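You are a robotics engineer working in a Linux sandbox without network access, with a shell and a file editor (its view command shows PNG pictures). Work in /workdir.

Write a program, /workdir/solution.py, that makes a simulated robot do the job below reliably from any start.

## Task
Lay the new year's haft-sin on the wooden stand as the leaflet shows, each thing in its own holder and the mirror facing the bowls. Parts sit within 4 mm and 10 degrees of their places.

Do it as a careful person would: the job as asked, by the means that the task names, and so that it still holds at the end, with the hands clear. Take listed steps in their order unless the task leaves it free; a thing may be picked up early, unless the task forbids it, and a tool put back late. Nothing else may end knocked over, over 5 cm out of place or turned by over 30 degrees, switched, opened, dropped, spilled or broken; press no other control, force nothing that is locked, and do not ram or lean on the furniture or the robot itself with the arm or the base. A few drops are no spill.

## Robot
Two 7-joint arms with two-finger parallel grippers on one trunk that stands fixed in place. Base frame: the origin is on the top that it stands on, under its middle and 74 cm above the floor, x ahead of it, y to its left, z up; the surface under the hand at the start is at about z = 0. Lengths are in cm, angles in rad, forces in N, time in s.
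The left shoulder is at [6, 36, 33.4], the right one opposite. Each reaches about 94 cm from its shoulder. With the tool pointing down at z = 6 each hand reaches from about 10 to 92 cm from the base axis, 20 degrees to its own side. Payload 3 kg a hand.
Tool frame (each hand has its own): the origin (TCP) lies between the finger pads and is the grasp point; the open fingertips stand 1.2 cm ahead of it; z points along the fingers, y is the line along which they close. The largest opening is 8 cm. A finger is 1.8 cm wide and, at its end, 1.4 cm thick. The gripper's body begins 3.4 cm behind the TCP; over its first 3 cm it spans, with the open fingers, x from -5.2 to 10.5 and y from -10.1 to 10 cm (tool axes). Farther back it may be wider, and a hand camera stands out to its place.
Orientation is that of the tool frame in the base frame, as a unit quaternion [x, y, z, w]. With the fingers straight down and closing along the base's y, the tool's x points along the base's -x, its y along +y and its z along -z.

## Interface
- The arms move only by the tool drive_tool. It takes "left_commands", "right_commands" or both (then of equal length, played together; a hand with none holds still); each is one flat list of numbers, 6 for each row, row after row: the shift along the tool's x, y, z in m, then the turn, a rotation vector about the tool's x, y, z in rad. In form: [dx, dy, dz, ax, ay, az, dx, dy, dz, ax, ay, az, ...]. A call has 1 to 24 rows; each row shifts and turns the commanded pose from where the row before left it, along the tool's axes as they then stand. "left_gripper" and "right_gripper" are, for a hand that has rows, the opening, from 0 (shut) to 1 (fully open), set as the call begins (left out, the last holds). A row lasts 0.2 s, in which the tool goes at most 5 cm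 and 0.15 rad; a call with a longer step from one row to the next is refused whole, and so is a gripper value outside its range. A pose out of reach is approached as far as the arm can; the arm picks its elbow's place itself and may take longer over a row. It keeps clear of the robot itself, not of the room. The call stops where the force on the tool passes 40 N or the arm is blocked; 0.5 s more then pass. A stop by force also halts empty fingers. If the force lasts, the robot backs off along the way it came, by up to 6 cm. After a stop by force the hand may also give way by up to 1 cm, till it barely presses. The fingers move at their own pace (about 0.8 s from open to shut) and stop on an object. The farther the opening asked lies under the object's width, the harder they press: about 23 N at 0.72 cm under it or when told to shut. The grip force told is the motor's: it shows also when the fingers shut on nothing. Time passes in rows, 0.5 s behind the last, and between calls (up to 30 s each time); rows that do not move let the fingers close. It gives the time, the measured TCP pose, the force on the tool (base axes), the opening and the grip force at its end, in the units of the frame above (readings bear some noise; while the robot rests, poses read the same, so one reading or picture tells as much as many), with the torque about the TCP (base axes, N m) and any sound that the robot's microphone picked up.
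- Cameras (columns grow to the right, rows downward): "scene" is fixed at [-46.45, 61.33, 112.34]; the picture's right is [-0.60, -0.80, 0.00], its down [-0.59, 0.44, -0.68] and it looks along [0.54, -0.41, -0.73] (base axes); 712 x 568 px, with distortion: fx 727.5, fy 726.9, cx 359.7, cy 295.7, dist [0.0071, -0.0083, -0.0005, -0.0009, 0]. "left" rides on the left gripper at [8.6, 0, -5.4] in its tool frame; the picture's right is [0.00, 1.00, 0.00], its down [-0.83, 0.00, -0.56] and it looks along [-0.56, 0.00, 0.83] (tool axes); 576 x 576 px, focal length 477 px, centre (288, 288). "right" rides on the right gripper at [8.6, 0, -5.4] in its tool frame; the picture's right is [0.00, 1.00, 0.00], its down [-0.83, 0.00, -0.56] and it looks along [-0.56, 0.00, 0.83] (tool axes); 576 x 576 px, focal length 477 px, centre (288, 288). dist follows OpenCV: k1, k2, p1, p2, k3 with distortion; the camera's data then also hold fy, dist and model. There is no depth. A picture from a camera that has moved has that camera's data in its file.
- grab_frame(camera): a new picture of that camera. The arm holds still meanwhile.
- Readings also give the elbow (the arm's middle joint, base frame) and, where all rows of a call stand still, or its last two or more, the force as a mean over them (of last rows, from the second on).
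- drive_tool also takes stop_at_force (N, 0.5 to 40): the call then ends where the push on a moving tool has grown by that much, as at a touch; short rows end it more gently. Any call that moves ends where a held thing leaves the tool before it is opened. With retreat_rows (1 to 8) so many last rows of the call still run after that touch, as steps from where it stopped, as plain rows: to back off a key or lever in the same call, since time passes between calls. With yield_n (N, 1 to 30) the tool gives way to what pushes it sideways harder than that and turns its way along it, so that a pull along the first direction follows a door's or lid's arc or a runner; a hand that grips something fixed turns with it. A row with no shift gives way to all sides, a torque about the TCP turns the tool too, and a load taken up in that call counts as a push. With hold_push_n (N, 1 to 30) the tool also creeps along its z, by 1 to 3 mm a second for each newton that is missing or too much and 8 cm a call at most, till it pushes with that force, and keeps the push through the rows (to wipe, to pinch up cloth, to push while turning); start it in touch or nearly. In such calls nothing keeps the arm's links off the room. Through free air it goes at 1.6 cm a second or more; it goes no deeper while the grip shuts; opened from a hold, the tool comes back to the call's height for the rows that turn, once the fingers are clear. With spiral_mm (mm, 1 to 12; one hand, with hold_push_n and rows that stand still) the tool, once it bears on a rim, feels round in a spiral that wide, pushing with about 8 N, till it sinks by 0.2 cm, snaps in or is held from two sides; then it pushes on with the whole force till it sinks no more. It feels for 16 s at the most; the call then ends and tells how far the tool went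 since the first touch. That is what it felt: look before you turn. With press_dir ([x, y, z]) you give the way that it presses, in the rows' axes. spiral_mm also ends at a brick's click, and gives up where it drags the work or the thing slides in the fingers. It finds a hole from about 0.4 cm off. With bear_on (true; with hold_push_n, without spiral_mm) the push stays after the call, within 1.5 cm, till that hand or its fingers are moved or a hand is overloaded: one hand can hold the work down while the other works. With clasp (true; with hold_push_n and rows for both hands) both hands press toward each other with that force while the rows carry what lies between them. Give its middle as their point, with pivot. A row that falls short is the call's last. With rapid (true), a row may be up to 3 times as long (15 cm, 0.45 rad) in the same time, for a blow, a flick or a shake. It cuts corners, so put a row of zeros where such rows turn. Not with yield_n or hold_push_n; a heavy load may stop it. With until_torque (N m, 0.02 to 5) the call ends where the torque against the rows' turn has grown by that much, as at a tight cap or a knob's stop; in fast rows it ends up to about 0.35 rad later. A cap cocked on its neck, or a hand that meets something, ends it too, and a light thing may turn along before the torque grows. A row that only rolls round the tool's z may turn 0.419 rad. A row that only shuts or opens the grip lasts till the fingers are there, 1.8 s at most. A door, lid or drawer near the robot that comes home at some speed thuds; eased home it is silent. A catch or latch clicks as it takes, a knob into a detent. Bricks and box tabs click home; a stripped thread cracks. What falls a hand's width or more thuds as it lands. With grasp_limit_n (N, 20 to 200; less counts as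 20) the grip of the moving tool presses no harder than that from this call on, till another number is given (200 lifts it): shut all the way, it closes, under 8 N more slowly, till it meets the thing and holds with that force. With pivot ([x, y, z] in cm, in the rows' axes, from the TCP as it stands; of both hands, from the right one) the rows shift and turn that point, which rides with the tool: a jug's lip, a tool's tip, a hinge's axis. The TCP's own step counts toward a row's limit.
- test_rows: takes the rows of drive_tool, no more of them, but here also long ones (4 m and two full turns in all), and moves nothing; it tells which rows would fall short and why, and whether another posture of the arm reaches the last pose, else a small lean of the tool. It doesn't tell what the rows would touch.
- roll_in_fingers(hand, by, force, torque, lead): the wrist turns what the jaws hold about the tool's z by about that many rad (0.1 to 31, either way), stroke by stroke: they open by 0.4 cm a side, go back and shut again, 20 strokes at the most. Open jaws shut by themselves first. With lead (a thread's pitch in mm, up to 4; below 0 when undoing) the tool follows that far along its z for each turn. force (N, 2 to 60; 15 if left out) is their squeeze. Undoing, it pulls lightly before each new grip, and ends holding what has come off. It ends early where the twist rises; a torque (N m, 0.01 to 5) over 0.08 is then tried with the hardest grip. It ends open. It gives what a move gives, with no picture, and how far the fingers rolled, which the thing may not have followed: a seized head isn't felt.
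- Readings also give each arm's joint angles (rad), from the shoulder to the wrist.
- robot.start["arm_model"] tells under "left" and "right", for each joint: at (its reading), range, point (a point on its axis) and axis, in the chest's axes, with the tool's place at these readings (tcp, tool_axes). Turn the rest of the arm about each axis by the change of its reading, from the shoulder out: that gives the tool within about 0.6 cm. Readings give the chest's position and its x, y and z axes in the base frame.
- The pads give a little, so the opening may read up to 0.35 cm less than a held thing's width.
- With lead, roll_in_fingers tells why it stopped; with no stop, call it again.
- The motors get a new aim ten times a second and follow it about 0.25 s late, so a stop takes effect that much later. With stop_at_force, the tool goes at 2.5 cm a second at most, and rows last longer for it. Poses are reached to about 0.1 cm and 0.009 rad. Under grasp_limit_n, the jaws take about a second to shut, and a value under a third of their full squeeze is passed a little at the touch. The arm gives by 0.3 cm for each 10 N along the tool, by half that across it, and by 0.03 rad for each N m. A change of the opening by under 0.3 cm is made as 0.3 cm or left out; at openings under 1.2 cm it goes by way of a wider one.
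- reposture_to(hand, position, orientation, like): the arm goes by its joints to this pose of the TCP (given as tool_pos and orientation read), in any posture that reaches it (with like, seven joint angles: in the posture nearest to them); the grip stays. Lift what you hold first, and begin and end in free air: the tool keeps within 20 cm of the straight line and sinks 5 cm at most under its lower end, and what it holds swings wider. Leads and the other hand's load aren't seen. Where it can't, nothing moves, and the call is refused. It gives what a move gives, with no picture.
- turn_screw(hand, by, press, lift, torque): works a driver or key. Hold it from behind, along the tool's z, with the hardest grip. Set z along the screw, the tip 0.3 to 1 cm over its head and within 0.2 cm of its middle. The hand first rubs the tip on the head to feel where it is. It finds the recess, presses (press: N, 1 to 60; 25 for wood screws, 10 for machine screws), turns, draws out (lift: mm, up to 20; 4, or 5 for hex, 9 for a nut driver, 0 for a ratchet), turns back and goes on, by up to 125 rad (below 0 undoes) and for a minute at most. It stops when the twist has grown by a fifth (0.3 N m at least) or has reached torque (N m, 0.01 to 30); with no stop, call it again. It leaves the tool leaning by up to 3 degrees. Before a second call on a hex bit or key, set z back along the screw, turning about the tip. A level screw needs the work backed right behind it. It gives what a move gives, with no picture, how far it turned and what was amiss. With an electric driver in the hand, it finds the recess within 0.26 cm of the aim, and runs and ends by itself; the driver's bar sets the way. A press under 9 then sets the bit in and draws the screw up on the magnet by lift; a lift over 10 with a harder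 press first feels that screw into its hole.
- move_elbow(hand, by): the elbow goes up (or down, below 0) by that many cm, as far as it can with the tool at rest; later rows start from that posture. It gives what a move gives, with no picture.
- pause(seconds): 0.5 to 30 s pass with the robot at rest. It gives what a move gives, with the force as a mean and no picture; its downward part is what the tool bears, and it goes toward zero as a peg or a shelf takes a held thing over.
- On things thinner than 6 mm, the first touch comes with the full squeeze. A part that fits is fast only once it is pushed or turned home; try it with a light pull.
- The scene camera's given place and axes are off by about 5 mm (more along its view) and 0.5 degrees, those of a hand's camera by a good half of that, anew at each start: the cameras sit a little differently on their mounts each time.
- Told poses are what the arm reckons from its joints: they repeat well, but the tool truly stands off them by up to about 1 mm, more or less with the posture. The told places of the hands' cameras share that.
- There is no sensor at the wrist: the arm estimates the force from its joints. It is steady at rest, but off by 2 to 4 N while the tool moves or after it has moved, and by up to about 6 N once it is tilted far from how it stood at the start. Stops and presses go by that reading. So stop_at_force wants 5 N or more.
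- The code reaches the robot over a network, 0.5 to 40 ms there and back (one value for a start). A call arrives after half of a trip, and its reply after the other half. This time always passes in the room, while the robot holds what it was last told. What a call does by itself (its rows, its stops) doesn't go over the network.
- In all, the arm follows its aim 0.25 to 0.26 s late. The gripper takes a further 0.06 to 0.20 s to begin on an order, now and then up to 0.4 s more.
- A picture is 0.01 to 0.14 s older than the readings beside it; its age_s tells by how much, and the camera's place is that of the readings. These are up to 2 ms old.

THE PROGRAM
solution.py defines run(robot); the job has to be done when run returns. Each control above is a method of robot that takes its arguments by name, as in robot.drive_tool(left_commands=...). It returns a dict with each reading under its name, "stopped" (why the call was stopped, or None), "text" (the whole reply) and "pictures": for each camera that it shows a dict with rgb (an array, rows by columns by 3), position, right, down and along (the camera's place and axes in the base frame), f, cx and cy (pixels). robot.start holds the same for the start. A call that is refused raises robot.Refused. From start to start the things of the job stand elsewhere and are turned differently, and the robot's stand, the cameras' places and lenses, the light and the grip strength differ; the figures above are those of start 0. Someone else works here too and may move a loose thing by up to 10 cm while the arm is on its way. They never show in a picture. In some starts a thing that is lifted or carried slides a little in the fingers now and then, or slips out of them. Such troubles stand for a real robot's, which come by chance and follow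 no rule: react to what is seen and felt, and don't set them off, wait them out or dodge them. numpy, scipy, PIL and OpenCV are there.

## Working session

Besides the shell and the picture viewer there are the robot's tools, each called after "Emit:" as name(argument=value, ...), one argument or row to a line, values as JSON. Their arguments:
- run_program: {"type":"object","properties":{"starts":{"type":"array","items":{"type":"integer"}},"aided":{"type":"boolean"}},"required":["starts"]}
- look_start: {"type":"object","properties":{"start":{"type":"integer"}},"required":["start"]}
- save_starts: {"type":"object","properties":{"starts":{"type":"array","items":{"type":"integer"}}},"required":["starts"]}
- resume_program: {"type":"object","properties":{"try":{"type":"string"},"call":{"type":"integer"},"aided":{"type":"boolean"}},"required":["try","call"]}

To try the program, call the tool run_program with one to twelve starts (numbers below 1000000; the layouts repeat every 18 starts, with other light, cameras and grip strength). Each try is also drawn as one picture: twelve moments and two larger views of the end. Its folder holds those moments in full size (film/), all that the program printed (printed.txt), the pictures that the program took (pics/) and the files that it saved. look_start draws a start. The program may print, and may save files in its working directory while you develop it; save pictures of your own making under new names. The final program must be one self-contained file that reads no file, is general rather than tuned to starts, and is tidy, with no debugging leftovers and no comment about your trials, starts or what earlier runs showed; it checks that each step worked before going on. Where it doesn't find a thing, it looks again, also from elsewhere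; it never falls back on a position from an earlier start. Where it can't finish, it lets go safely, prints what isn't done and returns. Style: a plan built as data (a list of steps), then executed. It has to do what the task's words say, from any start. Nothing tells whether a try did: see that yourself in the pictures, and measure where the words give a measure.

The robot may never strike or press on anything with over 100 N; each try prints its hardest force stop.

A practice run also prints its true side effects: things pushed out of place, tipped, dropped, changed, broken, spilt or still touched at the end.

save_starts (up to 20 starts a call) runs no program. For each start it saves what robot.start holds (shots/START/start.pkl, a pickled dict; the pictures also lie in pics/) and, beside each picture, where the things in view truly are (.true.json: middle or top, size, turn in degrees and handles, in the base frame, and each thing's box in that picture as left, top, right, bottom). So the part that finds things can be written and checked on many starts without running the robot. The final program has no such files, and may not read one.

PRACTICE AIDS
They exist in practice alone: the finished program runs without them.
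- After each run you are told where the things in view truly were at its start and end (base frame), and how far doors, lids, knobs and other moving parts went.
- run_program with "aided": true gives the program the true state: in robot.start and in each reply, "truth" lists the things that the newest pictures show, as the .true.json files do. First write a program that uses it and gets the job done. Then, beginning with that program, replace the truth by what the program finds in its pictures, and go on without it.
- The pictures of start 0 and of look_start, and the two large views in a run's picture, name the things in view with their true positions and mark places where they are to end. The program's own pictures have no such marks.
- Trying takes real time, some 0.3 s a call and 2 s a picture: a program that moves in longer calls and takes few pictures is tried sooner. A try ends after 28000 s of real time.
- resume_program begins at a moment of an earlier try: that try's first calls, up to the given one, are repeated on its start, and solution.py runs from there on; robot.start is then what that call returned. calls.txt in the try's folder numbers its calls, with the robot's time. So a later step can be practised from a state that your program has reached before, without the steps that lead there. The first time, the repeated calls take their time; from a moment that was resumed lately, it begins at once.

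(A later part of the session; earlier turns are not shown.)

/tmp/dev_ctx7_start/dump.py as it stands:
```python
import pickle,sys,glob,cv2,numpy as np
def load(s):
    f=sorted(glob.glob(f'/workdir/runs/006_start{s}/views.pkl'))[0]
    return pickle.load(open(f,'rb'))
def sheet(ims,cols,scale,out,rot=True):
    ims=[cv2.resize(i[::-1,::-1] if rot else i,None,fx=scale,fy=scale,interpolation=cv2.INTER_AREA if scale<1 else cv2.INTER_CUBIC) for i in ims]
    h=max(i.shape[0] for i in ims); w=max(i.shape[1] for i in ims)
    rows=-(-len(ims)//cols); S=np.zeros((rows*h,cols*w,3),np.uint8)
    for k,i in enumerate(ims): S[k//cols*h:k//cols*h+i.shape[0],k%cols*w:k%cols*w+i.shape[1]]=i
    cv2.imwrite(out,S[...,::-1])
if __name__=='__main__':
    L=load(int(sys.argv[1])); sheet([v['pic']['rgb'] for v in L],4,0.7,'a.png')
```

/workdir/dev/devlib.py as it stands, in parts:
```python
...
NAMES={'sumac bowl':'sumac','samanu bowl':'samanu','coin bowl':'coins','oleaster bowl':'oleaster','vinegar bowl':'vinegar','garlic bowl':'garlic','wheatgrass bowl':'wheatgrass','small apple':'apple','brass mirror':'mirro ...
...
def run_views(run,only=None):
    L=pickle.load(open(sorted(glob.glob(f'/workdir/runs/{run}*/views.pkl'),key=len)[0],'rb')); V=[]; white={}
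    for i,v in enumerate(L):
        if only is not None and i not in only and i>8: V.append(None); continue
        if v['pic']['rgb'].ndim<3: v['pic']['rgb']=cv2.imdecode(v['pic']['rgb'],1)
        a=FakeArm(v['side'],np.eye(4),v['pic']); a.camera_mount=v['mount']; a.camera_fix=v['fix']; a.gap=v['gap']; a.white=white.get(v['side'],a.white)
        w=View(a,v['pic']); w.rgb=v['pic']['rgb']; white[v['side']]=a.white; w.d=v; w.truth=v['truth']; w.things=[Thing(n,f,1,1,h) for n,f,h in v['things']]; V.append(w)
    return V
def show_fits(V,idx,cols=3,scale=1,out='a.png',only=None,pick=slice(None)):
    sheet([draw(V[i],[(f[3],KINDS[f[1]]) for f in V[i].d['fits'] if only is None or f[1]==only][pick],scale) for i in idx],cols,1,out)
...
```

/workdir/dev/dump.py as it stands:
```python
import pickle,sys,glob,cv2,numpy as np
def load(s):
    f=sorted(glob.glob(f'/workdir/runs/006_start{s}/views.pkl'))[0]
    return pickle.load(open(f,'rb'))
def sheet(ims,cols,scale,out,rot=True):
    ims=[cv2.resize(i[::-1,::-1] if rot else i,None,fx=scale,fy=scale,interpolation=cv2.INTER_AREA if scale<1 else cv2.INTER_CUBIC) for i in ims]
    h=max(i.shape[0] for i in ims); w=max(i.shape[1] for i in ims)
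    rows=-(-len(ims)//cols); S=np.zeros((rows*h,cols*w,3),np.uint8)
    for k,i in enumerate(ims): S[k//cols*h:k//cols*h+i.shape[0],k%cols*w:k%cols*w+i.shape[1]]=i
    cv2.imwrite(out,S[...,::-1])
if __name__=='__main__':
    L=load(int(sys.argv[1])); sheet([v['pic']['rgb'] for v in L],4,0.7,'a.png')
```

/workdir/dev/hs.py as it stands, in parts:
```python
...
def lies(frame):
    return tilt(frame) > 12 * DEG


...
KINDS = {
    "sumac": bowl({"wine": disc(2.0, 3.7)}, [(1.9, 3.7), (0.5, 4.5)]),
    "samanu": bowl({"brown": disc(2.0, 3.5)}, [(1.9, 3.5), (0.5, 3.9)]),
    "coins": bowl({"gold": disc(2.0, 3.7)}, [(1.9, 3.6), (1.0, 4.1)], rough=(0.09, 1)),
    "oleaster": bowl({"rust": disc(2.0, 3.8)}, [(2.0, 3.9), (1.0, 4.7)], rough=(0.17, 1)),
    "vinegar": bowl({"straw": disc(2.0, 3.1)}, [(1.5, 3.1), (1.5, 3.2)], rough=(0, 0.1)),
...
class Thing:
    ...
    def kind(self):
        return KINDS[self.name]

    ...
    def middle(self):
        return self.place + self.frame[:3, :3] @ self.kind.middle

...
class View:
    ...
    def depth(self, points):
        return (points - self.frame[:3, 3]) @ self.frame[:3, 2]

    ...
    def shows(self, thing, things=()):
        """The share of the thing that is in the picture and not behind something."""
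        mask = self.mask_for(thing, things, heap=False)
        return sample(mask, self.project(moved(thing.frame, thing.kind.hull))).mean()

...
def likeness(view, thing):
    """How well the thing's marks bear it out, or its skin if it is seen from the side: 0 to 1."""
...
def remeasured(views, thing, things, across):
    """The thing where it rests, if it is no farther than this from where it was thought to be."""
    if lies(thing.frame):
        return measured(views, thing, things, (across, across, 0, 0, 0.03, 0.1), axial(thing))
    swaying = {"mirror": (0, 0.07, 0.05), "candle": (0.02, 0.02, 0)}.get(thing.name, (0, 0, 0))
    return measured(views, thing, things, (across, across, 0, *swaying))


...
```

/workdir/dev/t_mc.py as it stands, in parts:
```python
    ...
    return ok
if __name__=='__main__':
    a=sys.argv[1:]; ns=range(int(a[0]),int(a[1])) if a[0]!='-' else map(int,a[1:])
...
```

```bash
cd /workdir/dev; grep "TROUBLE\|FOUND\|stopped\|  route" ../runs/038_start111/trace.txt | head -24 | cut -c1-190; echo; grep "TROUBLE\|FOUND\|stopped\|  route\|sits.*wheat\|^LAY wheat" ../runs/038_start115/trace.txt | head -40 | cut -c1-190
```

```text
  route mirror ('left', array([  42.28,   52.6 ,   20.2 , -104.75,    0.  ]), array([ 41.25,  20.11,  20.2 , -89.91,   0.  ]), np.float64(4.5), 14.2, 0.0) cpu 12
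  route candle ('left', array([ 37.66,  46.95,  14.  , -20.  ,   0.  ]), array([ 40.83,  31.61,  14.  , -44.  ,   0.  ]), np.float64(4.8), 8.0, 0.0) cpu 15
  route candle ('left', array([40.95, 59.65, 14.84, 80.  ,  0.  ]), array([ 40.86,   8.61,  14.84, -40.  ,   0.  ]), np.float64(3.2), 8.0, 0.0) cpu 17
  route wheatgrass ('left', array([ 67.6 ,  48.46,  21.29, 140.  , -58.  ]), array([  33.92,   19.82,   21.29, -140.  ,  -58.  ]), np.float64(7.6), 3.2, 0.0) cpu 21
  TROUBLE OWN DROP wheatgrass [67.14 48.29 20.91]
  TROUBLE the wheatgrass has slipped in the fingers or out of them t 250.1 call 167 0.0 8.0
  FOUND [75.19 42.19  2.47] tilt 95 az -16 q1.00 a0.78 err [0.19 0.09 0.63] truetilt 94 v 35
  TROUBLE PUSHED wheatgrass [ 0. -9.  0.] [array([70.4 , 39.46,  7.99]), array([  9.72, -88.53,  38.54])]
  TROUBLE no arm can take the wheatgrass to its place from where it was t 368.8 call 216
  FOUND [75.54 34.63  2.35] tilt 96 az 7 q1.00 a0.76 err [0.24 0.13 0.41] truetilt 94 v 43
  TROUBLE PUSHED wheatgrass [ 0. -9.  0.] [array([70.75, 30.98,  7.74]), array([  9.72, -88.53,  38.54])]
  TROUBLE no arm can take the wheatgrass to its place from where it was t 489.7 call 263
  FOUND [74.21 27.16  3.74] tilt 91 az 33 q1.00 a0.62 err [-0.59  0.36  2.36] truetilt 93 v 51
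  TROUBLE PUSHED wheatgrass [0. 0. 0.] [array([53.56, 16.85, 36.05]), array([  9.75, -88.52,  38.55])]
  TROUBLE no arm can take the wheatgrass to its place from where it was t 564.5 call 302
  FOUND [75.08 26.76  2.34] tilt 93 az 33 q1.00 a0.80 err [ 0.28 -0.04  0.98] truetilt 93 v 59
  TROUBLE PUSHED wheatgrass [0. 0. 0.] [array([53.6 , 16.81, 36.1 ]), array([  9.7 , -88.53,  38.54])]
  TROUBLE no arm can take the wheatgrass to its place from where it was t 666.3 call 338
  FOUND [74.92 26.78  2.65] tilt 92 az 33 q1.00 a0.84 err [ 0.12 -0.02  1.27] truetilt 93 v 67
  TROUBLE PUSHED wheatgrass [0. 0. 0.] [array([53.58, 16.78, 36.07]), array([  9.72, -88.53,  38.54])]
  TROUBLE no arm can take the wheatgrass to its place from where it was t 768.5 call 374
  FOUND [74.92 26.77  2.65] tilt 92 az 33 q1.00 a0.82 err [ 0.12 -0.03  1.27] truetilt 93 v 75
  TROUBLE PUSHED wheatgrass [0. 0. 0.] [array([53.59, 16.82, 36.1 ]), array([  9.72, -88.51,  38.52])]
  TROUBLE no arm can take the wheatgrass to its place from where it was t 869.6 call 411

  route mirror ('left', array([ 44.92,  35.8 ,  26.3 , -87.98,   0.  ]), array([ 41.15,   4.96,  26.3 , -90.23,   0.  ]), np.float64(4.9), 14.2, 0.0) cpu 13
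  route candle ('right', array([ 42.26,  29.08,  14.  , 140.  ,   0.  ]), array([ 40.8 ,  16.47,  14.  , 140.  ,   0.  ]), np.float64(2.5), 8.0, 0.0) cpu 18
  route candle ('left', array([41.6 , 41.99, 18.56, 20.  ,  0.  ]), array([ 40.7 ,  -6.53,  18.56, -40.  ,   0.  ]), np.float64(4.4), 8.0, 0.0) cpu 21
LAY wheatgrass back middle ring t 273.8 call 170
  route wheatgrass ('left', array([ 27.  ,  38.41,   9.43, -40.  , -62.  ]), array([  33.81,    4.71,    9.43, -140.  ,  -62.  ]), np.float64(5.4), 3.2, 0.0) cpu 24
  TROUBLE OWN DROP wheatgrass [27.22 38.59 21.14]
  TROUBLE the wheatgrass has slipped in the fingers or out of them t 299.5 call 189 0.0 8.0
  TROUBLE the left arm refused a move: it found no way there; nothing moved t 351.7 call 222
  TROUBLE the left arm refused a move: it found no way there; nothing moved t 355.1 call 224
  TROUBLE the left arm refused a move: it found no way there; nothing moved t 355.9 call 226
  TROUBLE the left arm refused a move: it found no way there; nothing moved t 359.1 call 228
  FOUND [ 4.67 14.84  4.08] tilt 51 az -116 q0.70 a0.46 err [-43.43 -44.56   1.3 ] truetilt 93 v 40
LAY wheatgrass back middle ring t 362.1 call 229
  route wheatgrass ('right', array([  5.38,  16.39,  18.69,  88.1 , -10.  ]), array([ 55.7 ,  12.04,  18.69,  24.  , -10.  ]), np.float64(23.7), 2.3, np.float64(0.0)) cpu 59
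LAY wheatgrass back middle ring t 427.6 call 249
  FOUND [ 28.94 -21.84   4.58] tilt 44 az 168 q0.67 a0.54 err [-19.16 -81.24   1.53] truetilt 93 v 54
  TROUBLE the wheatgrass is not where it was seen t 581.6 call 319
  FOUND [ 47.2  -21.45   2.25] tilt 90 az -112 q0.45 a0.30 err [ -0.9  -80.85   0.56] truetilt 93 v 73
LAY wheatgrass back middle ring t 718.7 call 392
  route wheatgrass ('left', array([ 47.64, -20.22,  17.79,  56.27,  24.  ]), array([ 54.14,  12.8 ,  17.79,  80.  , -56.  ]), np.float64(17.6), 2.9, np.float64(0.4)) cpu 172
  TROUBLE the wheatgrass is not under the hand t 752.9 call 405
  FOUND [ 22.35 -35.6    4.23] tilt 12 az -119 q0.88 a0.64 err [-25.75 -95.     0.77] truetilt 93 v 84
LAY wheatgrass back middle ring t 818.6 call 442
  route wheatgrass ('right', array([ 22.64, -35.73,  12.5 , -71.24, -61.  ]), array([ 33.85,   5.25,  12.5 , 140.  , -52.75]), np.float64(20.9), 2.9, np.float64(0.0)) cpu 210
   stopped drive_tool stopped in row 1 (right hand): it sank and bears again, or is held from two
   v[89] sits wheatgrass q0.00 a0.86 change [ 0.01  0.04  0.   -0.52 -0.06 -0.  ] tilt 0.5 err [-13.94 -54.37   2.9 ] truetilt 93
  sits True wheatgrass off [0.01 0.04 0.  ] tilt 0.5 q0.00
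   v[90, 91, 92] sits wheatgrass q0.00 a0.66 change [ 0.02  0.07  0.21  0.89  3.3  -0.  ] tilt 3.4 err [-13.93 -54.34   3.11] truetilt 93
  sits True wheatgrass off [0.02 0.07 0.21] tilt 3.4 q0.00
  route apple ('left', array([ 15.97,  48.46,  15.55,  60.  , -48.  ]), array([  34.42,   -3.51,   15.55, -168.  ,  -48.  ]), np.float64(12.0), 2.8, 0.0) cpu 219
  FOUND [34.47 -3.48  4.33] tilt 69 az -95 q1.00 a0.80 err [-0.03 -0.08  1.56] truetilt 68 v 104
  route apple ('right', array([34.44, -3.78, 12.86, 97.04, -1.  ]), array([ 34.42,  -3.51,  12.86, 188.  , -56.  ]), np.float64(14.4), 2.9, np.float64(0.0)) cpu 243
  FOUND [34.09 -3.36  4.37] tilt 0 az 0 q1.00 a0.84 err [-0.01 -0.16  0.2 ] truetilt 5 v 111
  route apple ('right', array([34.09, -3.36, 12.6 , 36.  ,  0.  ]), array([34.42, -3.51, 12.6 , 36.  ,  0.  ]), np.float64(6.5), 2.8, 0.0) cpu 259
  route garlic ('right', array([ 34.51, -32.24,  16.15,  20.  , -24.  ]), array([ 34.48,  13.49,  16.15, 148.  , -24.  ]), np.float64(7.9), 3.4, 0.0) cpu 263
  route yellow egg ('left', array([ 48.03, -19.05,   9.05,   4.  ,   0.  ]), array([  34.88,  -11.51,    9.05, -100.  ,    0.  ]), np.float64(3.5), 2.6, 0.0) cpu 267
  route blue egg ('left', array([  7.37, -18.91,  14.4 ,  44.  , -36.  ]), array([ 35.13,  21.73,  14.4 ,  64.  , -36.  ]), np.float64(9.7), 2.6, 0.0) cpu 277
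  TROUBLE the blue egg is not under the hand t 1317.8 call 702
  FOUND [  1.86 -10.67   1.87] tilt 100 az -85 q0.94 a0.66 err [0.06 0.03 0.85] truetilt 99 v 140
   v[132, 133, 134, 135] sits wheatgrass q0.01 a0.74 change [-0.01  0.05 -0.   -0.19  0.32 -0.  ] tilt 0.4 err [-13.96 -54.35   2.9 ] truetilt 93
```

```bash
cd /workdir/dev; grep "TROUBLE\|FOUND\|stopped\|  route.*app\|NOT SEATED" ../runs/038_start123/trace.txt | sed 's/np.float64//g;s/array//g;s/  */ /g' | head -44 | cut -c1-170; echo; grep -B4 -A2 "stopped.*force\|stopped.*N" ../runs/038_start12[12]/trace.txt | sed 's/np.float64//g;s/array//g;s/  */ /g;s/.*trace.txt//' | cut -c1-170 | head -40; sed -n 28,61p p4_find.py
```

```text
 TROUBLE OWN DROP wheatgrass [48.59 37.86 20.05]
 TROUBLE the wheatgrass has slipped in the fingers or out of them t 269.0 call 177 8.0 0.0
 FOUND [59.64 39.73 2.8 ] tilt 92 az 7 q1.00 a0.75 err [ 0.04 -0.07 1.43] truetilt 93 v 39
 TROUBLE PUSHED wheatgrass [ 2.33 -8.69 0. ] [([60.56, 35.84, 8.8 ]), ([ 9.81, -88.53, 38.51])]
 TROUBLE own push t 359.4 call 223
 FOUND [64.04 30.3 2.68] tilt 95 az 32 q1.00 a0.74 err [0.04 0. 0.26] truetilt 93 v 48
 FOUND [56.94 -0.5 2.52] tilt 93 az 180 q1.00 a0.74 err [ 0.04 -0. 0.58] truetilt 93 v 58
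 FOUND [51. 0.31 4.4 ] tilt 0 az 0 q1.00 a0.90 err [ 0. -0.09 0. ] truetilt 0 v 65
 route apple ('left', ([56.46, 14.39, 16.7 , 40. , 0. ]), ([ 34.49, -18.55, 16.7 , 36. , 0. ]), (6.6), 2.8, 0.0) cpu 98
 TROUBLE OWN DROP apple [56.35 14.65 21.54]
 TROUBLE the apple has slipped in the fingers or out of them t 768.8 call 436 0.0 8.0
 FOUND [52.7 12.92 2.79] tilt 108 az -151 q1.00 a0.86 err [0.1 0.02 1.27] truetilt 110 v 81
 TROUBLE PUSHED apple [ 4.5 -7.79 0. ] [([54.68, 9.46, 8.89]), ([ 9.71, -88.56, 38.5 ])]
 TROUBLE own push t 910.4 call 501
 FOUND [56.32 6.19 2.82] tilt 112 az -154 q1.00 a0.90 err [ 0.12 -0.01 1.26] truetilt 110 v 93
 route apple None cpu 149
 route apple ('left', ([56.05, 6.06, 9.14, 26.31, 0. ]), ([53.69, 0. , 9.14, 0. , 0. ]), (3.6), 2.9, (0.0)) cpu 164
 FOUND [53.9 0.03 2.95] tilt 179 az 89 q0.82 a0.57 err [-0.1 -0.07 1.77] truetilt 110 v 103
 route apple None cpu 222
 route apple ('right', ([53.9 , 0.03, 8.33, 89.23, 0. ]), ([ 57. , 9. , 8.33, 180. , 0. ]), (3.8), 2.9, (0.0)) cpu 254
 FOUND [57.07 8.91 2.89] tilt 179 az -15 q0.75 a0.52 err [ 0.07 -0.19 1.69] truetilt 110 v 110
 route apple None cpu 308
 route apple ('left', ([ 57.08, 8.91, 8.35, -15.05, 0. ]), ([ 56.99, 0. , 8.35, -180. , 0. ]), (3.3), 2.9, (0.0)) cpu 335
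 FOUND [57.22 -0.08 2.85] tilt 180 az 70 q0.69 a0.49 err [0.02 0.12 1.68] truetilt 110 v 117
 route apple None cpu 390
 route apple ('right', ([57.22, -0.08, 8.32, 70.4 , 0. ]), ([ 57. , 9. , 8.32, 180. , 0. ]), (2.9), 2.9, (0.0)) cpu 419
 FOUND [57.36 9.14 2.88] tilt 123 az -142 q1.00 a0.82 err [ 0.06 -0.06 1.29] truetilt 110 v 124
 route apple None cpu 446
 route apple ('left', ([ 57.14, 8.97, 9.3 , -141.86, 0. ]), ([ 56.72, -0. , 9.3 , -180. , 0. ]), (2.2), 2.9, (0.1)) cpu 460
 FOUND [56.93 -0.01 2.78] tilt 112 az 177 q1.00 a0.87 err [ 0.13 -0.11 1.22] truetilt 110 v 131
 route apple None cpu 481
 route apple ('right', ([ 56.63, 0.01, 9.18, 176.67, 0. ]), ([ 56.69, 9. , 9.18, 180. , 0. ]), (1.7), 2.9, (0.0)) cpu 498
 FOUND [57.17 9. 2.78] tilt 108 az -180 q1.00 a0.83 err [0.07 0. 1.26] truetilt 110 v 138
 route apple None cpu 522
 route apple ('right', ([ 56.85, 9. , 9.17, -179.58, 0. ]), ([ 56.69, 0. , 9.17, -180. , 0. ]), (1.9), 2.9, (0.1)) cpu 535
 FOUND [57.08 -0.05 2.81] tilt 112 az 179 q1.00 a0.88 err [ 0.08 -0.05 1.24] truetilt 110 v 145
 route apple None cpu 554
 route apple ('right', ([ 56.78, -0.05, 9.2 , 179. , 0. ]), ([ 56.69, 9. , 9.2 , 180. , 0. ]), (1.7), 2.9, (0.0)) cpu 569
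 FOUND [57.11 8.99 2.81] tilt 109 az -179 q1.00 a0.88 err [ 0.11 -0.01 1.27] truetilt 110 v 152
 route apple None cpu 592
 route apple ('right', ([ 56.79, 8.99, 9.18, -179.3 , 0. ]), ([ 56.69, 0. , 9.18, -180. , 0. ]), (1.8), 2.9, (0.0)) cpu 605
 FOUND [57.15 0. 2.82] tilt 111 az 179 q1.00 a0.88 err [ 0.05 -0.1 1.26] truetilt 110 v 159
 route apple None cpu 625
 route apple ('right', ([ 56.84, 0.01, 9.15, 178.98, 0. ]), ([ 56.69, 9. , 9.15, 180. , 0. ]), (1.7), 2.9, (0.0)) cpu 641

- SEARCH ('candle',) [63. 15. 2.]
- FOUND [63.13 14.84 0.83] tilt 88 az 179 q1.00 a0.75 err [ 0.03 -0.06 0.13] truetilt 90 v 57
- route candle ('left', ([ 64.21, 14.83, 25.12, 359.47, 9. ]), ([ 40.74, 22.23, 25.12, 444. , -78.79]), (22.0), 4.5, (0.7)) cpu 92
- v[59] pick candle q1.00 a0.76 change [ 0.05 0.04 0. -0. 0.91 -0.07] tilt 88.7 err [-0.02 -0.1 0.22] truetilt 90
: stopped drive_tool stopped in row 2 (left hand): the force on the tool changed by as much as w
- TROUBLE the fingers did not get hold of the candle t 495.3 call 281 2.73 8.0
-LAY inspect t 495.3 call 281
--
- sits True mirror off [-0.08 -0.01 -0.17] tilt 1.0 q0.87
-LAY candle left socket t 575.6 call 323
- route candle ('left', ([ 64.18, 14.83, 25.12, 359.46, 9. ]), ([ 40.74, 22.23, 25.12, 444. , -78.78]), (22.1), 4.5, (0.7)) cpu 113
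- v[72] pick candle q1.00 a0.83 change [ 0.05 0.06 -0. -0. -0.36 -0.07] tilt 87.4 err [-0.04 -0.12 0.08] truetilt 90
: stopped drive_tool stopped in row 2 (left hand): the force on the tool changed by as much as w
- TROUBLE the fingers did not get hold of the candle t 598.9 call 336 2.74 8.0
-LAY inspect t 598.9 call 336
--
- sits True mirror off [-0.08 -0.02 -0.16] tilt 1.1 q0.87
-LAY candle left socket t 675.9 call 378
- route candle ('left', ([ 64.18, 14.83, 25.12, 359.46, 9. ]), ([ 40.74, 22.23, 25.12, 444. , -78.65]), (22.0), 4.5, (0.7)) cpu 132
- v[85] pick candle q1.00 a0.81 change [-0.03 0.04 -0. -0. 2.16 -0.07] tilt 89.8 err [ 0.03 -0.1 0.3 ] truetilt 90
: stopped drive_tool stopped in row 2 (left hand): the force on the tool passed its limit at 40 [64.16, 14.8, 1.91] [0.363, 0.693, -0.019, 2.012, -0.161, 0.293, 0.489] [9
- TROUBLE the fingers did not get hold of the candle t 699.1 call 391 2.69 8.0
-LAY inspect t 699.1 call 391
--
- sits True mirror off [-0.1 -0.01 -0.16] tilt 1.0 q0.90
-LAY candle left socket t 781.0 call 434
- route candle ('left', ([ 64.17, 14.82, 25.12, 359.51, 9. ]), ([ 40.74, 22.23, 25.12, 444. , -78.89]), (22.1), 4.5, (0.7)) cpu 154
- v[98] pick candle q1.00 a0.81 change [ 0.03 0.03 -0. 0. -0.06 -0.13] tilt 87.8 err [-0.03 -0.1 0.13] truetilt 90
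: stopped drive_tool stopped in row 2 (left hand): the force on the tool changed by as much as w
- TROUBLE the fingers did not get hold of the candle t 804.5 call 447 2.68 8.0
-LAY inspect t 804.5 call 447
--
- sits True mirror off [-0.09 -0.01 -0.16] tilt 0.9 q0.92
-LAY candle left socket t 989.6 call 540
- route candle ('left', ([ 64.17, 14.8 , 25.12, 359.33, 9. ]), ([ 40.78, 22.22, 25.12, 440. , -79.45]), (20.4), 4.5, (0.7)) cpu 189
- v[121] pick candle q1.00 a0.83 change [-0.08 0.19 -0. 0. -0.24 -0.04] tilt 88.2 err [-0.03 -0.08 0.17] truetilt 90
: stopped drive_tool stopped in row 2 (left hand): the force on the tool passed its limit at 40 [64.14, 14.63, 1.98] [0.342, 0.691, 0.003, 2.011, -0.173, 0.295, 0.496] [9
- TROUBLE the fingers did not get hold of the candle t 1013.7 call 553 2.74 8.0
-LAY inspect t 1013.7 call 553
--
        frames.append(pose(place, (0, 0, headings[np.argmax(scores[:, row, column])])))
        cv2.circle(standing_out, (int(column), int(row)), int(3 / CELL), 0, -1)
    return frames


def resemblance(views, masks, kind, frames):
    """For each frame, how well the skin lies on its colours and those end with it; 0.5 if it is hidden."""
    hits, total = 0, 1e-3
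    for view, mask in zip(views, masks):
        for colour, (points, normals) in kind.skin.items():
            patches = cv2.morphologyEx(view.colour(colour), cv2.MORPH_CLOSE, np.ones((5, 5)))
            facing = view.facing(frames, points, normals)
            on, beside = (points, facing > 0.2, 1), (points + 0.5 * normals, abs(facing) < 0.2, -1)
            for places, counted, sign in on, beside:
                votes = sample((patches - 0.5) * mask, view.project(moved(frames, places)))
                hits, total = hits + sign * (votes * counted).sum(-1), total + counted.sum(-1)
    return 0.5 + hits / total


def likeness(view, thing):
    """How well the thing's marks bear it out, or its skin if it is seen from the side: 0 to 1."""
    kind, shares = thing.kind, []
    if kind.skin and (lies(thing.frame) or view.frame[2, 3] < thing.middle[2] + 10):
        return min(1.0, 1.4 * resemblance([view], [view.mask()], kind, thing.frame))
    for colour, points in kind.marks.items():
        pixels = view.project(moved(thing.frame, points))
        known = sample(view.mask() * view.telling(colour), pixels) > 0.99
        if known.mean() < 0.3:
            return 0.0
        shares.append(min(1.0, 1.2 * sample(view.colour(colour), pixels)[known].mean()))
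    rough = np.abs(np.diff(sample(view.brightness, pixels)[known])).mean()
    unlike = max(0.0, kind.rough[0] - rough, rough - kind.rough[1])
    return np.prod(shares) ** (1 / len(shares)) / (1 + (unlike / 0.04) ** 2)
```

```bash
cd /workdir/dev; export OMP_NUM_THREADS=1 OPENBLAS_NUM_THREADS=1; grep "test_rows\|NO TRAVEL" ../runs/038_start123/trace.txt | cut -c1-210 | sort | uniq -c | sort -rn | head -8; grep -n "TROUBLE\|route candle\|FOUND" ../runs/038_start121/trace.txt | sed 's/np.float64//g;s/array//g;s/  */ /g' | cut -c1-140 | sed -n '1,8p;18,34p'; grep -B3 -A2 "limit at" ../runs/038_start122/trace.txt | sed 's/np.float64//g;s/array//g;s/  */ /g'| cut -c1-200; python - <<'EOF'
from devlib import *
V=run_views('038_start121',only=[56,57,59,58])
show_fits(V,[56,57,59],cols=3,scale=0.8)
print([(t['name'],t['centre'],t['tilt']) for t in V[59].truth])
EOF
```

```text
      5    test_rows: left hand would fall short: row 18 (row 18: the arm would meet the other arm; short by 2.7 cm and 0.0 rad; no clear posture reaches the last pose from here; it does with the tool turned by [-0.07,
      4    test_rows: left hand would fall short: row 18 (row 18: the arm would meet the other arm; short by 2.2 cm and 0.0 rad; no clear posture reaches the last pose from here; it does with the tool turned by [-0.087
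      3    test_rows: left hand would fall short: row 18 (row 18: the arm would meet the other arm; short by 3.0 cm and 0.0 rad; no clear posture reaches the last pose from here; it does with the tool turned by [-0.14,
      3    test_rows: left hand would fall short: row 18 (row 18: the arm would meet the other arm; short by 2.0 cm and 0.0 rad; no clear posture reaches the last pose from here; it does with the tool turned by [-0.07,
      3    test_rows: left hand would fall short: row 18 (row 18: the arm would meet the other arm; short by 19.4 cm and 0.0 rad; another posture of the arm reaches the last pose)
      3    test_rows: left hand would fall short: row 18 (row 18: the arm would meet the other arm; short by 17.3 cm and 0.0 rad; another posture of the arm reaches the last pose)
      2    test_rows: left hand would fall short: row 18 (row 18: the arm would meet the other arm; short by 2.6 cm and 0.0 rad; no clear posture reaches the last pose from here; it does with the tool turned by [-0.07,
      2    test_rows: left hand would fall short: row 18 (row 18: the arm would meet the other arm; short by 2.5 cm and 0.0 rad; no clear posture reaches the last pose from here; it does with the tool turned by [-0.087
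31: route candle ('left', ([ 43.58, 37.66, 14. , -104. , 0. ]), ([ 40.66, 21.53, 14. , -132. , 0. ]), (3.4), 8.0, 0.0) cpu 21
34: TROUBLE OWN DROP candle [43.6 37.54 27.25]
35: TROUBLE the candle has slipped in the fingers or out of them t 195.9 call 133 0.0 8.0
40: FOUND [54.03 30.94 0.99] tilt 89 az -111 q1.00 a0.75 err [-0.07 -0.06 0.35] truetilt 90 v 36
46: TROUBLE PUSHED candle [6.36 6.36 0. ] [([56.17, 34.02, 7.71]), ([ 9.7 , -88.51, 38.54])]
47: TROUBLE own push t 297.5 call 186
52: FOUND [56.39 31.19 0.73] tilt 92 az -129 q0.98 a0.68 err [-0.11 -0.11 0.17] truetilt 90 v 48
58: route candle None cpu 61
97: TROUBLE the fingers did not get hold of the candle t 699.1 call 391 2.69 8.0
102: FOUND [63.1 14.83 0.81] tilt 88 az 180 q1.00 a0.78 err [-0. -0.07 0.13] truetilt 90 v 93
108: route candle ('left', ([ 64.17, 14.82, 25.12, 359.51, 9. ]), ([ 40.74, 22.23, 25.12, 444. , -78.89]), (22.1), 4.5, (0.7)) cpu 154
111: TROUBLE the fingers did not get hold of the candle t 804.5 call 447 2.68 8.0
116: FOUND [63.07 14.84 0.82] tilt 88 az 180 q1.00 a0.76 err [-0.03 -0.06 0.16] truetilt 90 v 106
122: route candle ('left', ([ 64.14, 14.83, 25.12, 359.51, 9. ]), ([ 40.74, 22.23, 25.12, 444. , -79.1 ]), (22.3), 4.5, (0.7)) cpu 177
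126: TROUBLE the hand has no room to set the candle down as it holds it t 919.5 call 507
135: route candle ('left', ([ 64.17, 14.8 , 25.12, 359.33, 9. ]), ([ 40.78, 22.22, 25.12, 440. , -79.45]), (20.4), 4.5, (0.7)) cpu 189
138: TROUBLE the fingers did not get hold of the candle t 1013.7 call 553 2.74 8.0
143: FOUND [63.2 14.67 0.83] tilt 88 az 179 q1.00 a0.71 err [ 0. -0.03 0.13] truetilt 90 v 129
149: route candle ('left', ([ 64.28, 14.66, 25.12, 359.36, 9. ]), ([ 40.74, 22.23, 25.12, 444. , -78.76]), (21.9), 4.5, (0.7)) cpu 213
152: TROUBLE the fingers did not get hold of the candle t 1119.1 call 608 2.68 8.0
157: FOUND [63.19 14.68 0.85] tilt 88 az 179 q1.00 a0.72 err [-0.01 -0.02 0.16] truetilt 90 v 142
163: route candle ('left', ([ 64.27, 14.67, 25.12, 359.37, 9. ]), ([ 40.74, 22.23, 25.12, 444. , -78.75]), (21.8), 4.5, (0.7)) cpu 236
167: TROUBLE the hand has no room to set the candle down as it holds it t 1235.6 call 667
176: route candle ('left', ([ 64.27, 14.63, 25. , 359.24, 14. ]), ([ 40.74, 22.23, 25. , 444. , -75.4 ]), (22.0), 4.5, (0.7)) cpu 248
179: TROUBLE the fingers did not get hold of the candle t 1330.2 call 713 2.71 8.0
 sits True candle off [-0.06 0.08 0. ] tilt 1.2 q0.98
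LAY wheatgrass back middle ring t 514.5 call 284
 route wheatgrass ('left', ([ 21.87, 39.34, 9.43, 0. , -62. ]), ([ 33.89, 4.7 , 9.43, -144. , -62. ]), (5.1), 3.2, 0.0) cpu 172
 stopped drive_tool stopped in row 7 (left hand): the force on the tool passed its limit at 40 [27.38, 39.13, 7.41] [-0.14, 0.363, 0.051, 2.541, -0.091, 1.339, -0.005] [9.69, -88.54, 38.49] [-1.361, 0
 TROUBLE the left hand did not arrive: stopped in row 7 (left hand): the force on the tool passed its limit at 40 N (the readings are from after the stop); the commanded pose is now the measured one t
LAY inspect t 524.4 call 291
 v54 stand a0.88 [0.01 0.01 0. ]
[('sumac bowl', [17.5, 3.5, 2.3], 0), ('samanu bowl', [15.0, 16.1, 2.0], 0), ('oleaster bowl', [25.3, 35.5, 2.4], 0), ('vinegar bowl', [30.4, -24.6, 1.8], 0), ('garlic bowl', [14.3, -16.3, 2.9], 0), ('wheatgrass bowl', [66.5, 22.6, 2.8], 93), ('small apple', [25.0, 60.0, 2.6], 0), ('brass mirror', [41.2, 9.9, 10.1], 0), ('red taper candle', [36.8, 48.7, 6.3], 0), ('blue wooden egg', [16.4, -5.8, 2.7], 0), ('red taper candle', [63.1, 14.9, 0.9], 90), ('yellow wooden egg', [49.2, -6.2, 2.7], 0), ('wooden stand', [33.2, 10.0, 2.1], 0), ('leaflet', [65.0, -17.9, 13.3], 0), ('candle holder', [41.3, 43.8, 1.4], 0), ('egg rest', [43.0, -21.5, 1.0], 0)]
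```

View /workdir/dev/a.png

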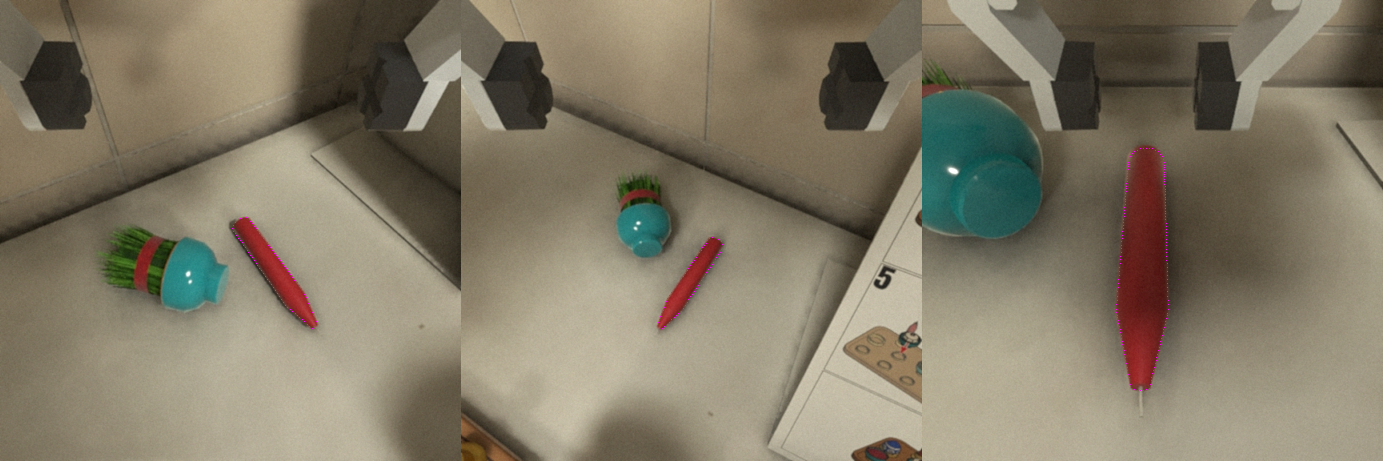

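```bash
cd /workdir/dev; export OMP_NUM_THREADS=1 OPENBLAS_NUM_THREADS=1
c(){ sed 's/np.float64//g;s/array//g;s/  */ /g' | cut -c1-160; }; sed -n '122,126p;163,167p' ../runs/038_start121/trace.txt | c; grep -n "TROUBLE\|FOUND" ../runs/038_start122/trace.txt | c | cut -c1-110 | head -12; python - <<'EOF'
from devlib import *
L=pickle.load(open('/workdir/runs/038_start122/views.pkl','rb'))
i=max(i for i,v in enumerate(L) if v['call']<291)
tr={}
for v in L[:i+8]:
    if v['call']>200:
        for t in v['truth']: tr.setdefault((t['name'],tuple(t['centre']),t['tilt']),v['call'])
print([(k,c) for k,c in tr.items() if np.hypot(k[1][0]-27,k[1][1]-39)<22])
print([(n,f[:3,3].round(1)) for n,f,h in L[i]['things'] if np.hypot(f[0,3]-27,f[1,3]-39)<22])
EOF
```

```text
 route candle ('left', ([ 64.14, 14.83, 25.12, 359.51, 9. ]), ([ 40.74, 22.23, 25.12, 444. , -79.1 ]), (22.3), 4.5, (0.7)) cpu 177
 v[111] pick candle q1.00 a0.77 change [-0.03 0.02 0. -0. 0.35 -0.18] tilt 88.4 err [-0.01 -0.09 0.19] truetilt 90
 held [-4.17 0. 1.86] gap 1.66
 v[112] sight_in_hand candle q0.85 a0.79 change [ 0.12 0. -0. -0.02 -2.14 0. ] tilt 2.2 err [ 0.01 -0.05 -0.13] truetilt 2
 TROUBLE the hand has no room to set the candle down as it holds it t 919.5 call 507
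 route candle ('left', ([ 64.27, 14.67, 25.12, 359.37, 9. ]), ([ 40.74, 22.23, 25.12, 444. , -78.75]), (21.8), 4.5, (0.7)) cpu 236
 v[147] pick candle q1.00 a0.85 change [-0.01 0.03 -0. -0. 1.65 -0.13] tilt 89.4 err [-0. -0.05 0.32] truetilt 90
 held [-4.25 0. 1.71] gap 1.67
 v[148] sight_in_hand candle q0.84 a0.80 change [ 0.09 -0. -0.01 0.23 -1.09 -0. ] tilt 1.2 err [ 0.03 -0.01 -0.17] truetilt 0
 TROUBLE the hand has no room to set the candle down as it holds it t 1235.6 call 667
21: TROUBLE OWN DROP candle [42.21 35.08 25.89]
22: TROUBLE the candle has slipped in the fingers or out of them t 173.2 call 114 0.0 7.99
27: FOUND [35.6 33.94 1.07] tilt 90 az 99 q1.00 a0.78 err [ 0.1 -0.06 0.38] truetilt 90 v 31
31: TROUBLE PUSHED candle [ 3.46 -2. 0. ] [([36.78, 36.4 , 7.28]), ([ 9.75, -88.56, 38.6 ])]
32: TROUBLE own push t 270.8 call 155
37: FOUND [37.98 33.26 0.98] tilt 90 az 87 q1.00 a0.83 err [ 0.08 -0.04 0.29] truetilt 90 v 40
72: TROUBLE the left hand did not arrive: stopped in row 7 (left hand): the force on the tool passed its limit
83: TROUBLE the wheatgrass is not where it was seen t 556.9 call 311
88: FOUND [30.9 35.21 2.74] tilt 92 az 178 q1.00 a0.73 err [-0. 0.01 0.97] truetilt 93 v 67
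98: TROUBLE PUSHED wheatgrass [-4.5 7.79 0. ] [([31.17, 37.47, 8.39]), ([ 9.71, -88.53, 38.48])]
99: TROUBLE own push t 650.5 call 359
104: FOUND [30.52 41.18 2.79] tilt 92 az 180 q1.00 a0.72 err [ 0.02 -0.02 0.52] truetilt 93 v 79
[(('oleaster bowl', (32.9, 31.3, 2.4), 0), 202), (('wheatgrass bowl', (21.7, 39.2, 4.4), 0), 202), (('red taper candle', (41.3, 48.3, 6.3), 0), 202), (('red taper candle', (37.9, 33.3, 0.9), 90), 202), (('candle holder', (42.8, 41.9, 1.4), 0), 202), (('wheatgrass bowl', (30.9, 35.2, 2.8), 93), 296)]
[('rack', array([43. , 42.1,  0. ])), ('wheatgrass', array([21.4, 39.3,  0. ]))]
```

```bash
cd /workdir/dev; export OMP_NUM_THREADS=1 OPENBLAS_NUM_THREADS=1; ls ../runs | grep "^03[12]" | tr '\n' ' '; cat > t_gone.py <<'EOF'
from devlib import *
from multiprocessing import Pool
BOWLS=[n for n,k in KINDS.items() if k.footed]
def go(run):
    V=run_views(run); n=0; out=[]; riv=[]
    for i,v in enumerate(V):
        if len(v.things)<15 or v.d['gap']<7.8: continue
        for th in v.things:
            if th.kind.grip and not lies(th.frame) and v.shows(th,v.things)>.7 and v.depth(th.middle)<65:
                tr=[t for t in v.truth if NAMES.get(t['name'])==th.name and np.hypot(*(np.array(t['centre'][:2])-th.middle[:2]))<.6 and t['tilt']<5]
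                if not tr or th.holder and not th.kind.footed: continue
                s=remeasured([v],th,v.things,.5); n+=not th.holder
                if not s.there and not th.holder: out.append(f'v{i} {th.name} q{s.quality:.2f} a{s.agreed:.2f}')
                if th.kind.footed and likeness(v,s)<.3:
                    r={b:likeness(v,replace(s,name=b)) for b in BOWLS}; b=max(r,key=r.get)
                    if r[b]>.5: riv.append(f'v{i} {th.name}{"*" if th.holder else ""} {r[th.name]:.2f} {b} {r[b]:.2f}')
    print(run,n,'gone',out,'\n   rival',riv,flush=True)
if __name__=='__main__':
    with Pool(2) as p: p.map(go,sys.argv[1:],1)
EOF
timeout 550 python t_gone.py $(ls ../runs | grep "^03[12]") 027_start17 | cut -c1-420
```

```text
031_start36 031_start40 031_start42 031_start43 031_start45 031_start48 032_start50 032_start51 032_start52 032_start53 032_start54 032_start55 031_start40 106 gone ['v38 oleaster q0.00 a0.23', 'v77 oleaster q0.05 a0.48', 'v90 coins q0.20 a0.58'] 
   rival []
031_start36 117 gone ['v31 vinegar q0.00 a0.10', 'v48 vinegar q0.00 a0.40'] 
   rival []
031_start42 43 gone ['v31 blue egg q0.00 a0.59'] 
   rival []
031_start43 55 gone ['v18 candle q0.37 a0.50', 'v36 vinegar q0.00 a0.02', 'v36 samanu q0.00 a0.00', 'v49 vinegar q0.25 a0.55'] 
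   rival []
031_start45 71 gone ['v40 vinegar q0.00 a0.08', 'v40 oleaster q0.00 a0.00'] 
   rival []
031_start48 67 gone ['v23 candle q0.27 a0.41', 'v42 oleaster q0.00 a0.03'] 
   rival []
032_start50 64 gone ['v24 wheatgrass q0.00 a0.47', 'v24 candle q0.36 a0.53', 'v24 candle q0.00 a0.38', 'v33 sumac q0.00 a0.12'] 
   rival []
032_start51 32 gone ['v31 sumac q0.00 a0.06'] 
   rival []
032_start52 27 gone [] 
   rival []
032_start53 45 gone [] 
   rival []
032_start54 53 gone ['v31 vinegar q0.00 a0.03', 'v56 coins q0.00 a0.55', 'v59 vinegar q0.40 a0.61'] 
   rival []
032_start55 29 gone [] 
   rival []
027_start17 107 gone [] 
   rival []
```

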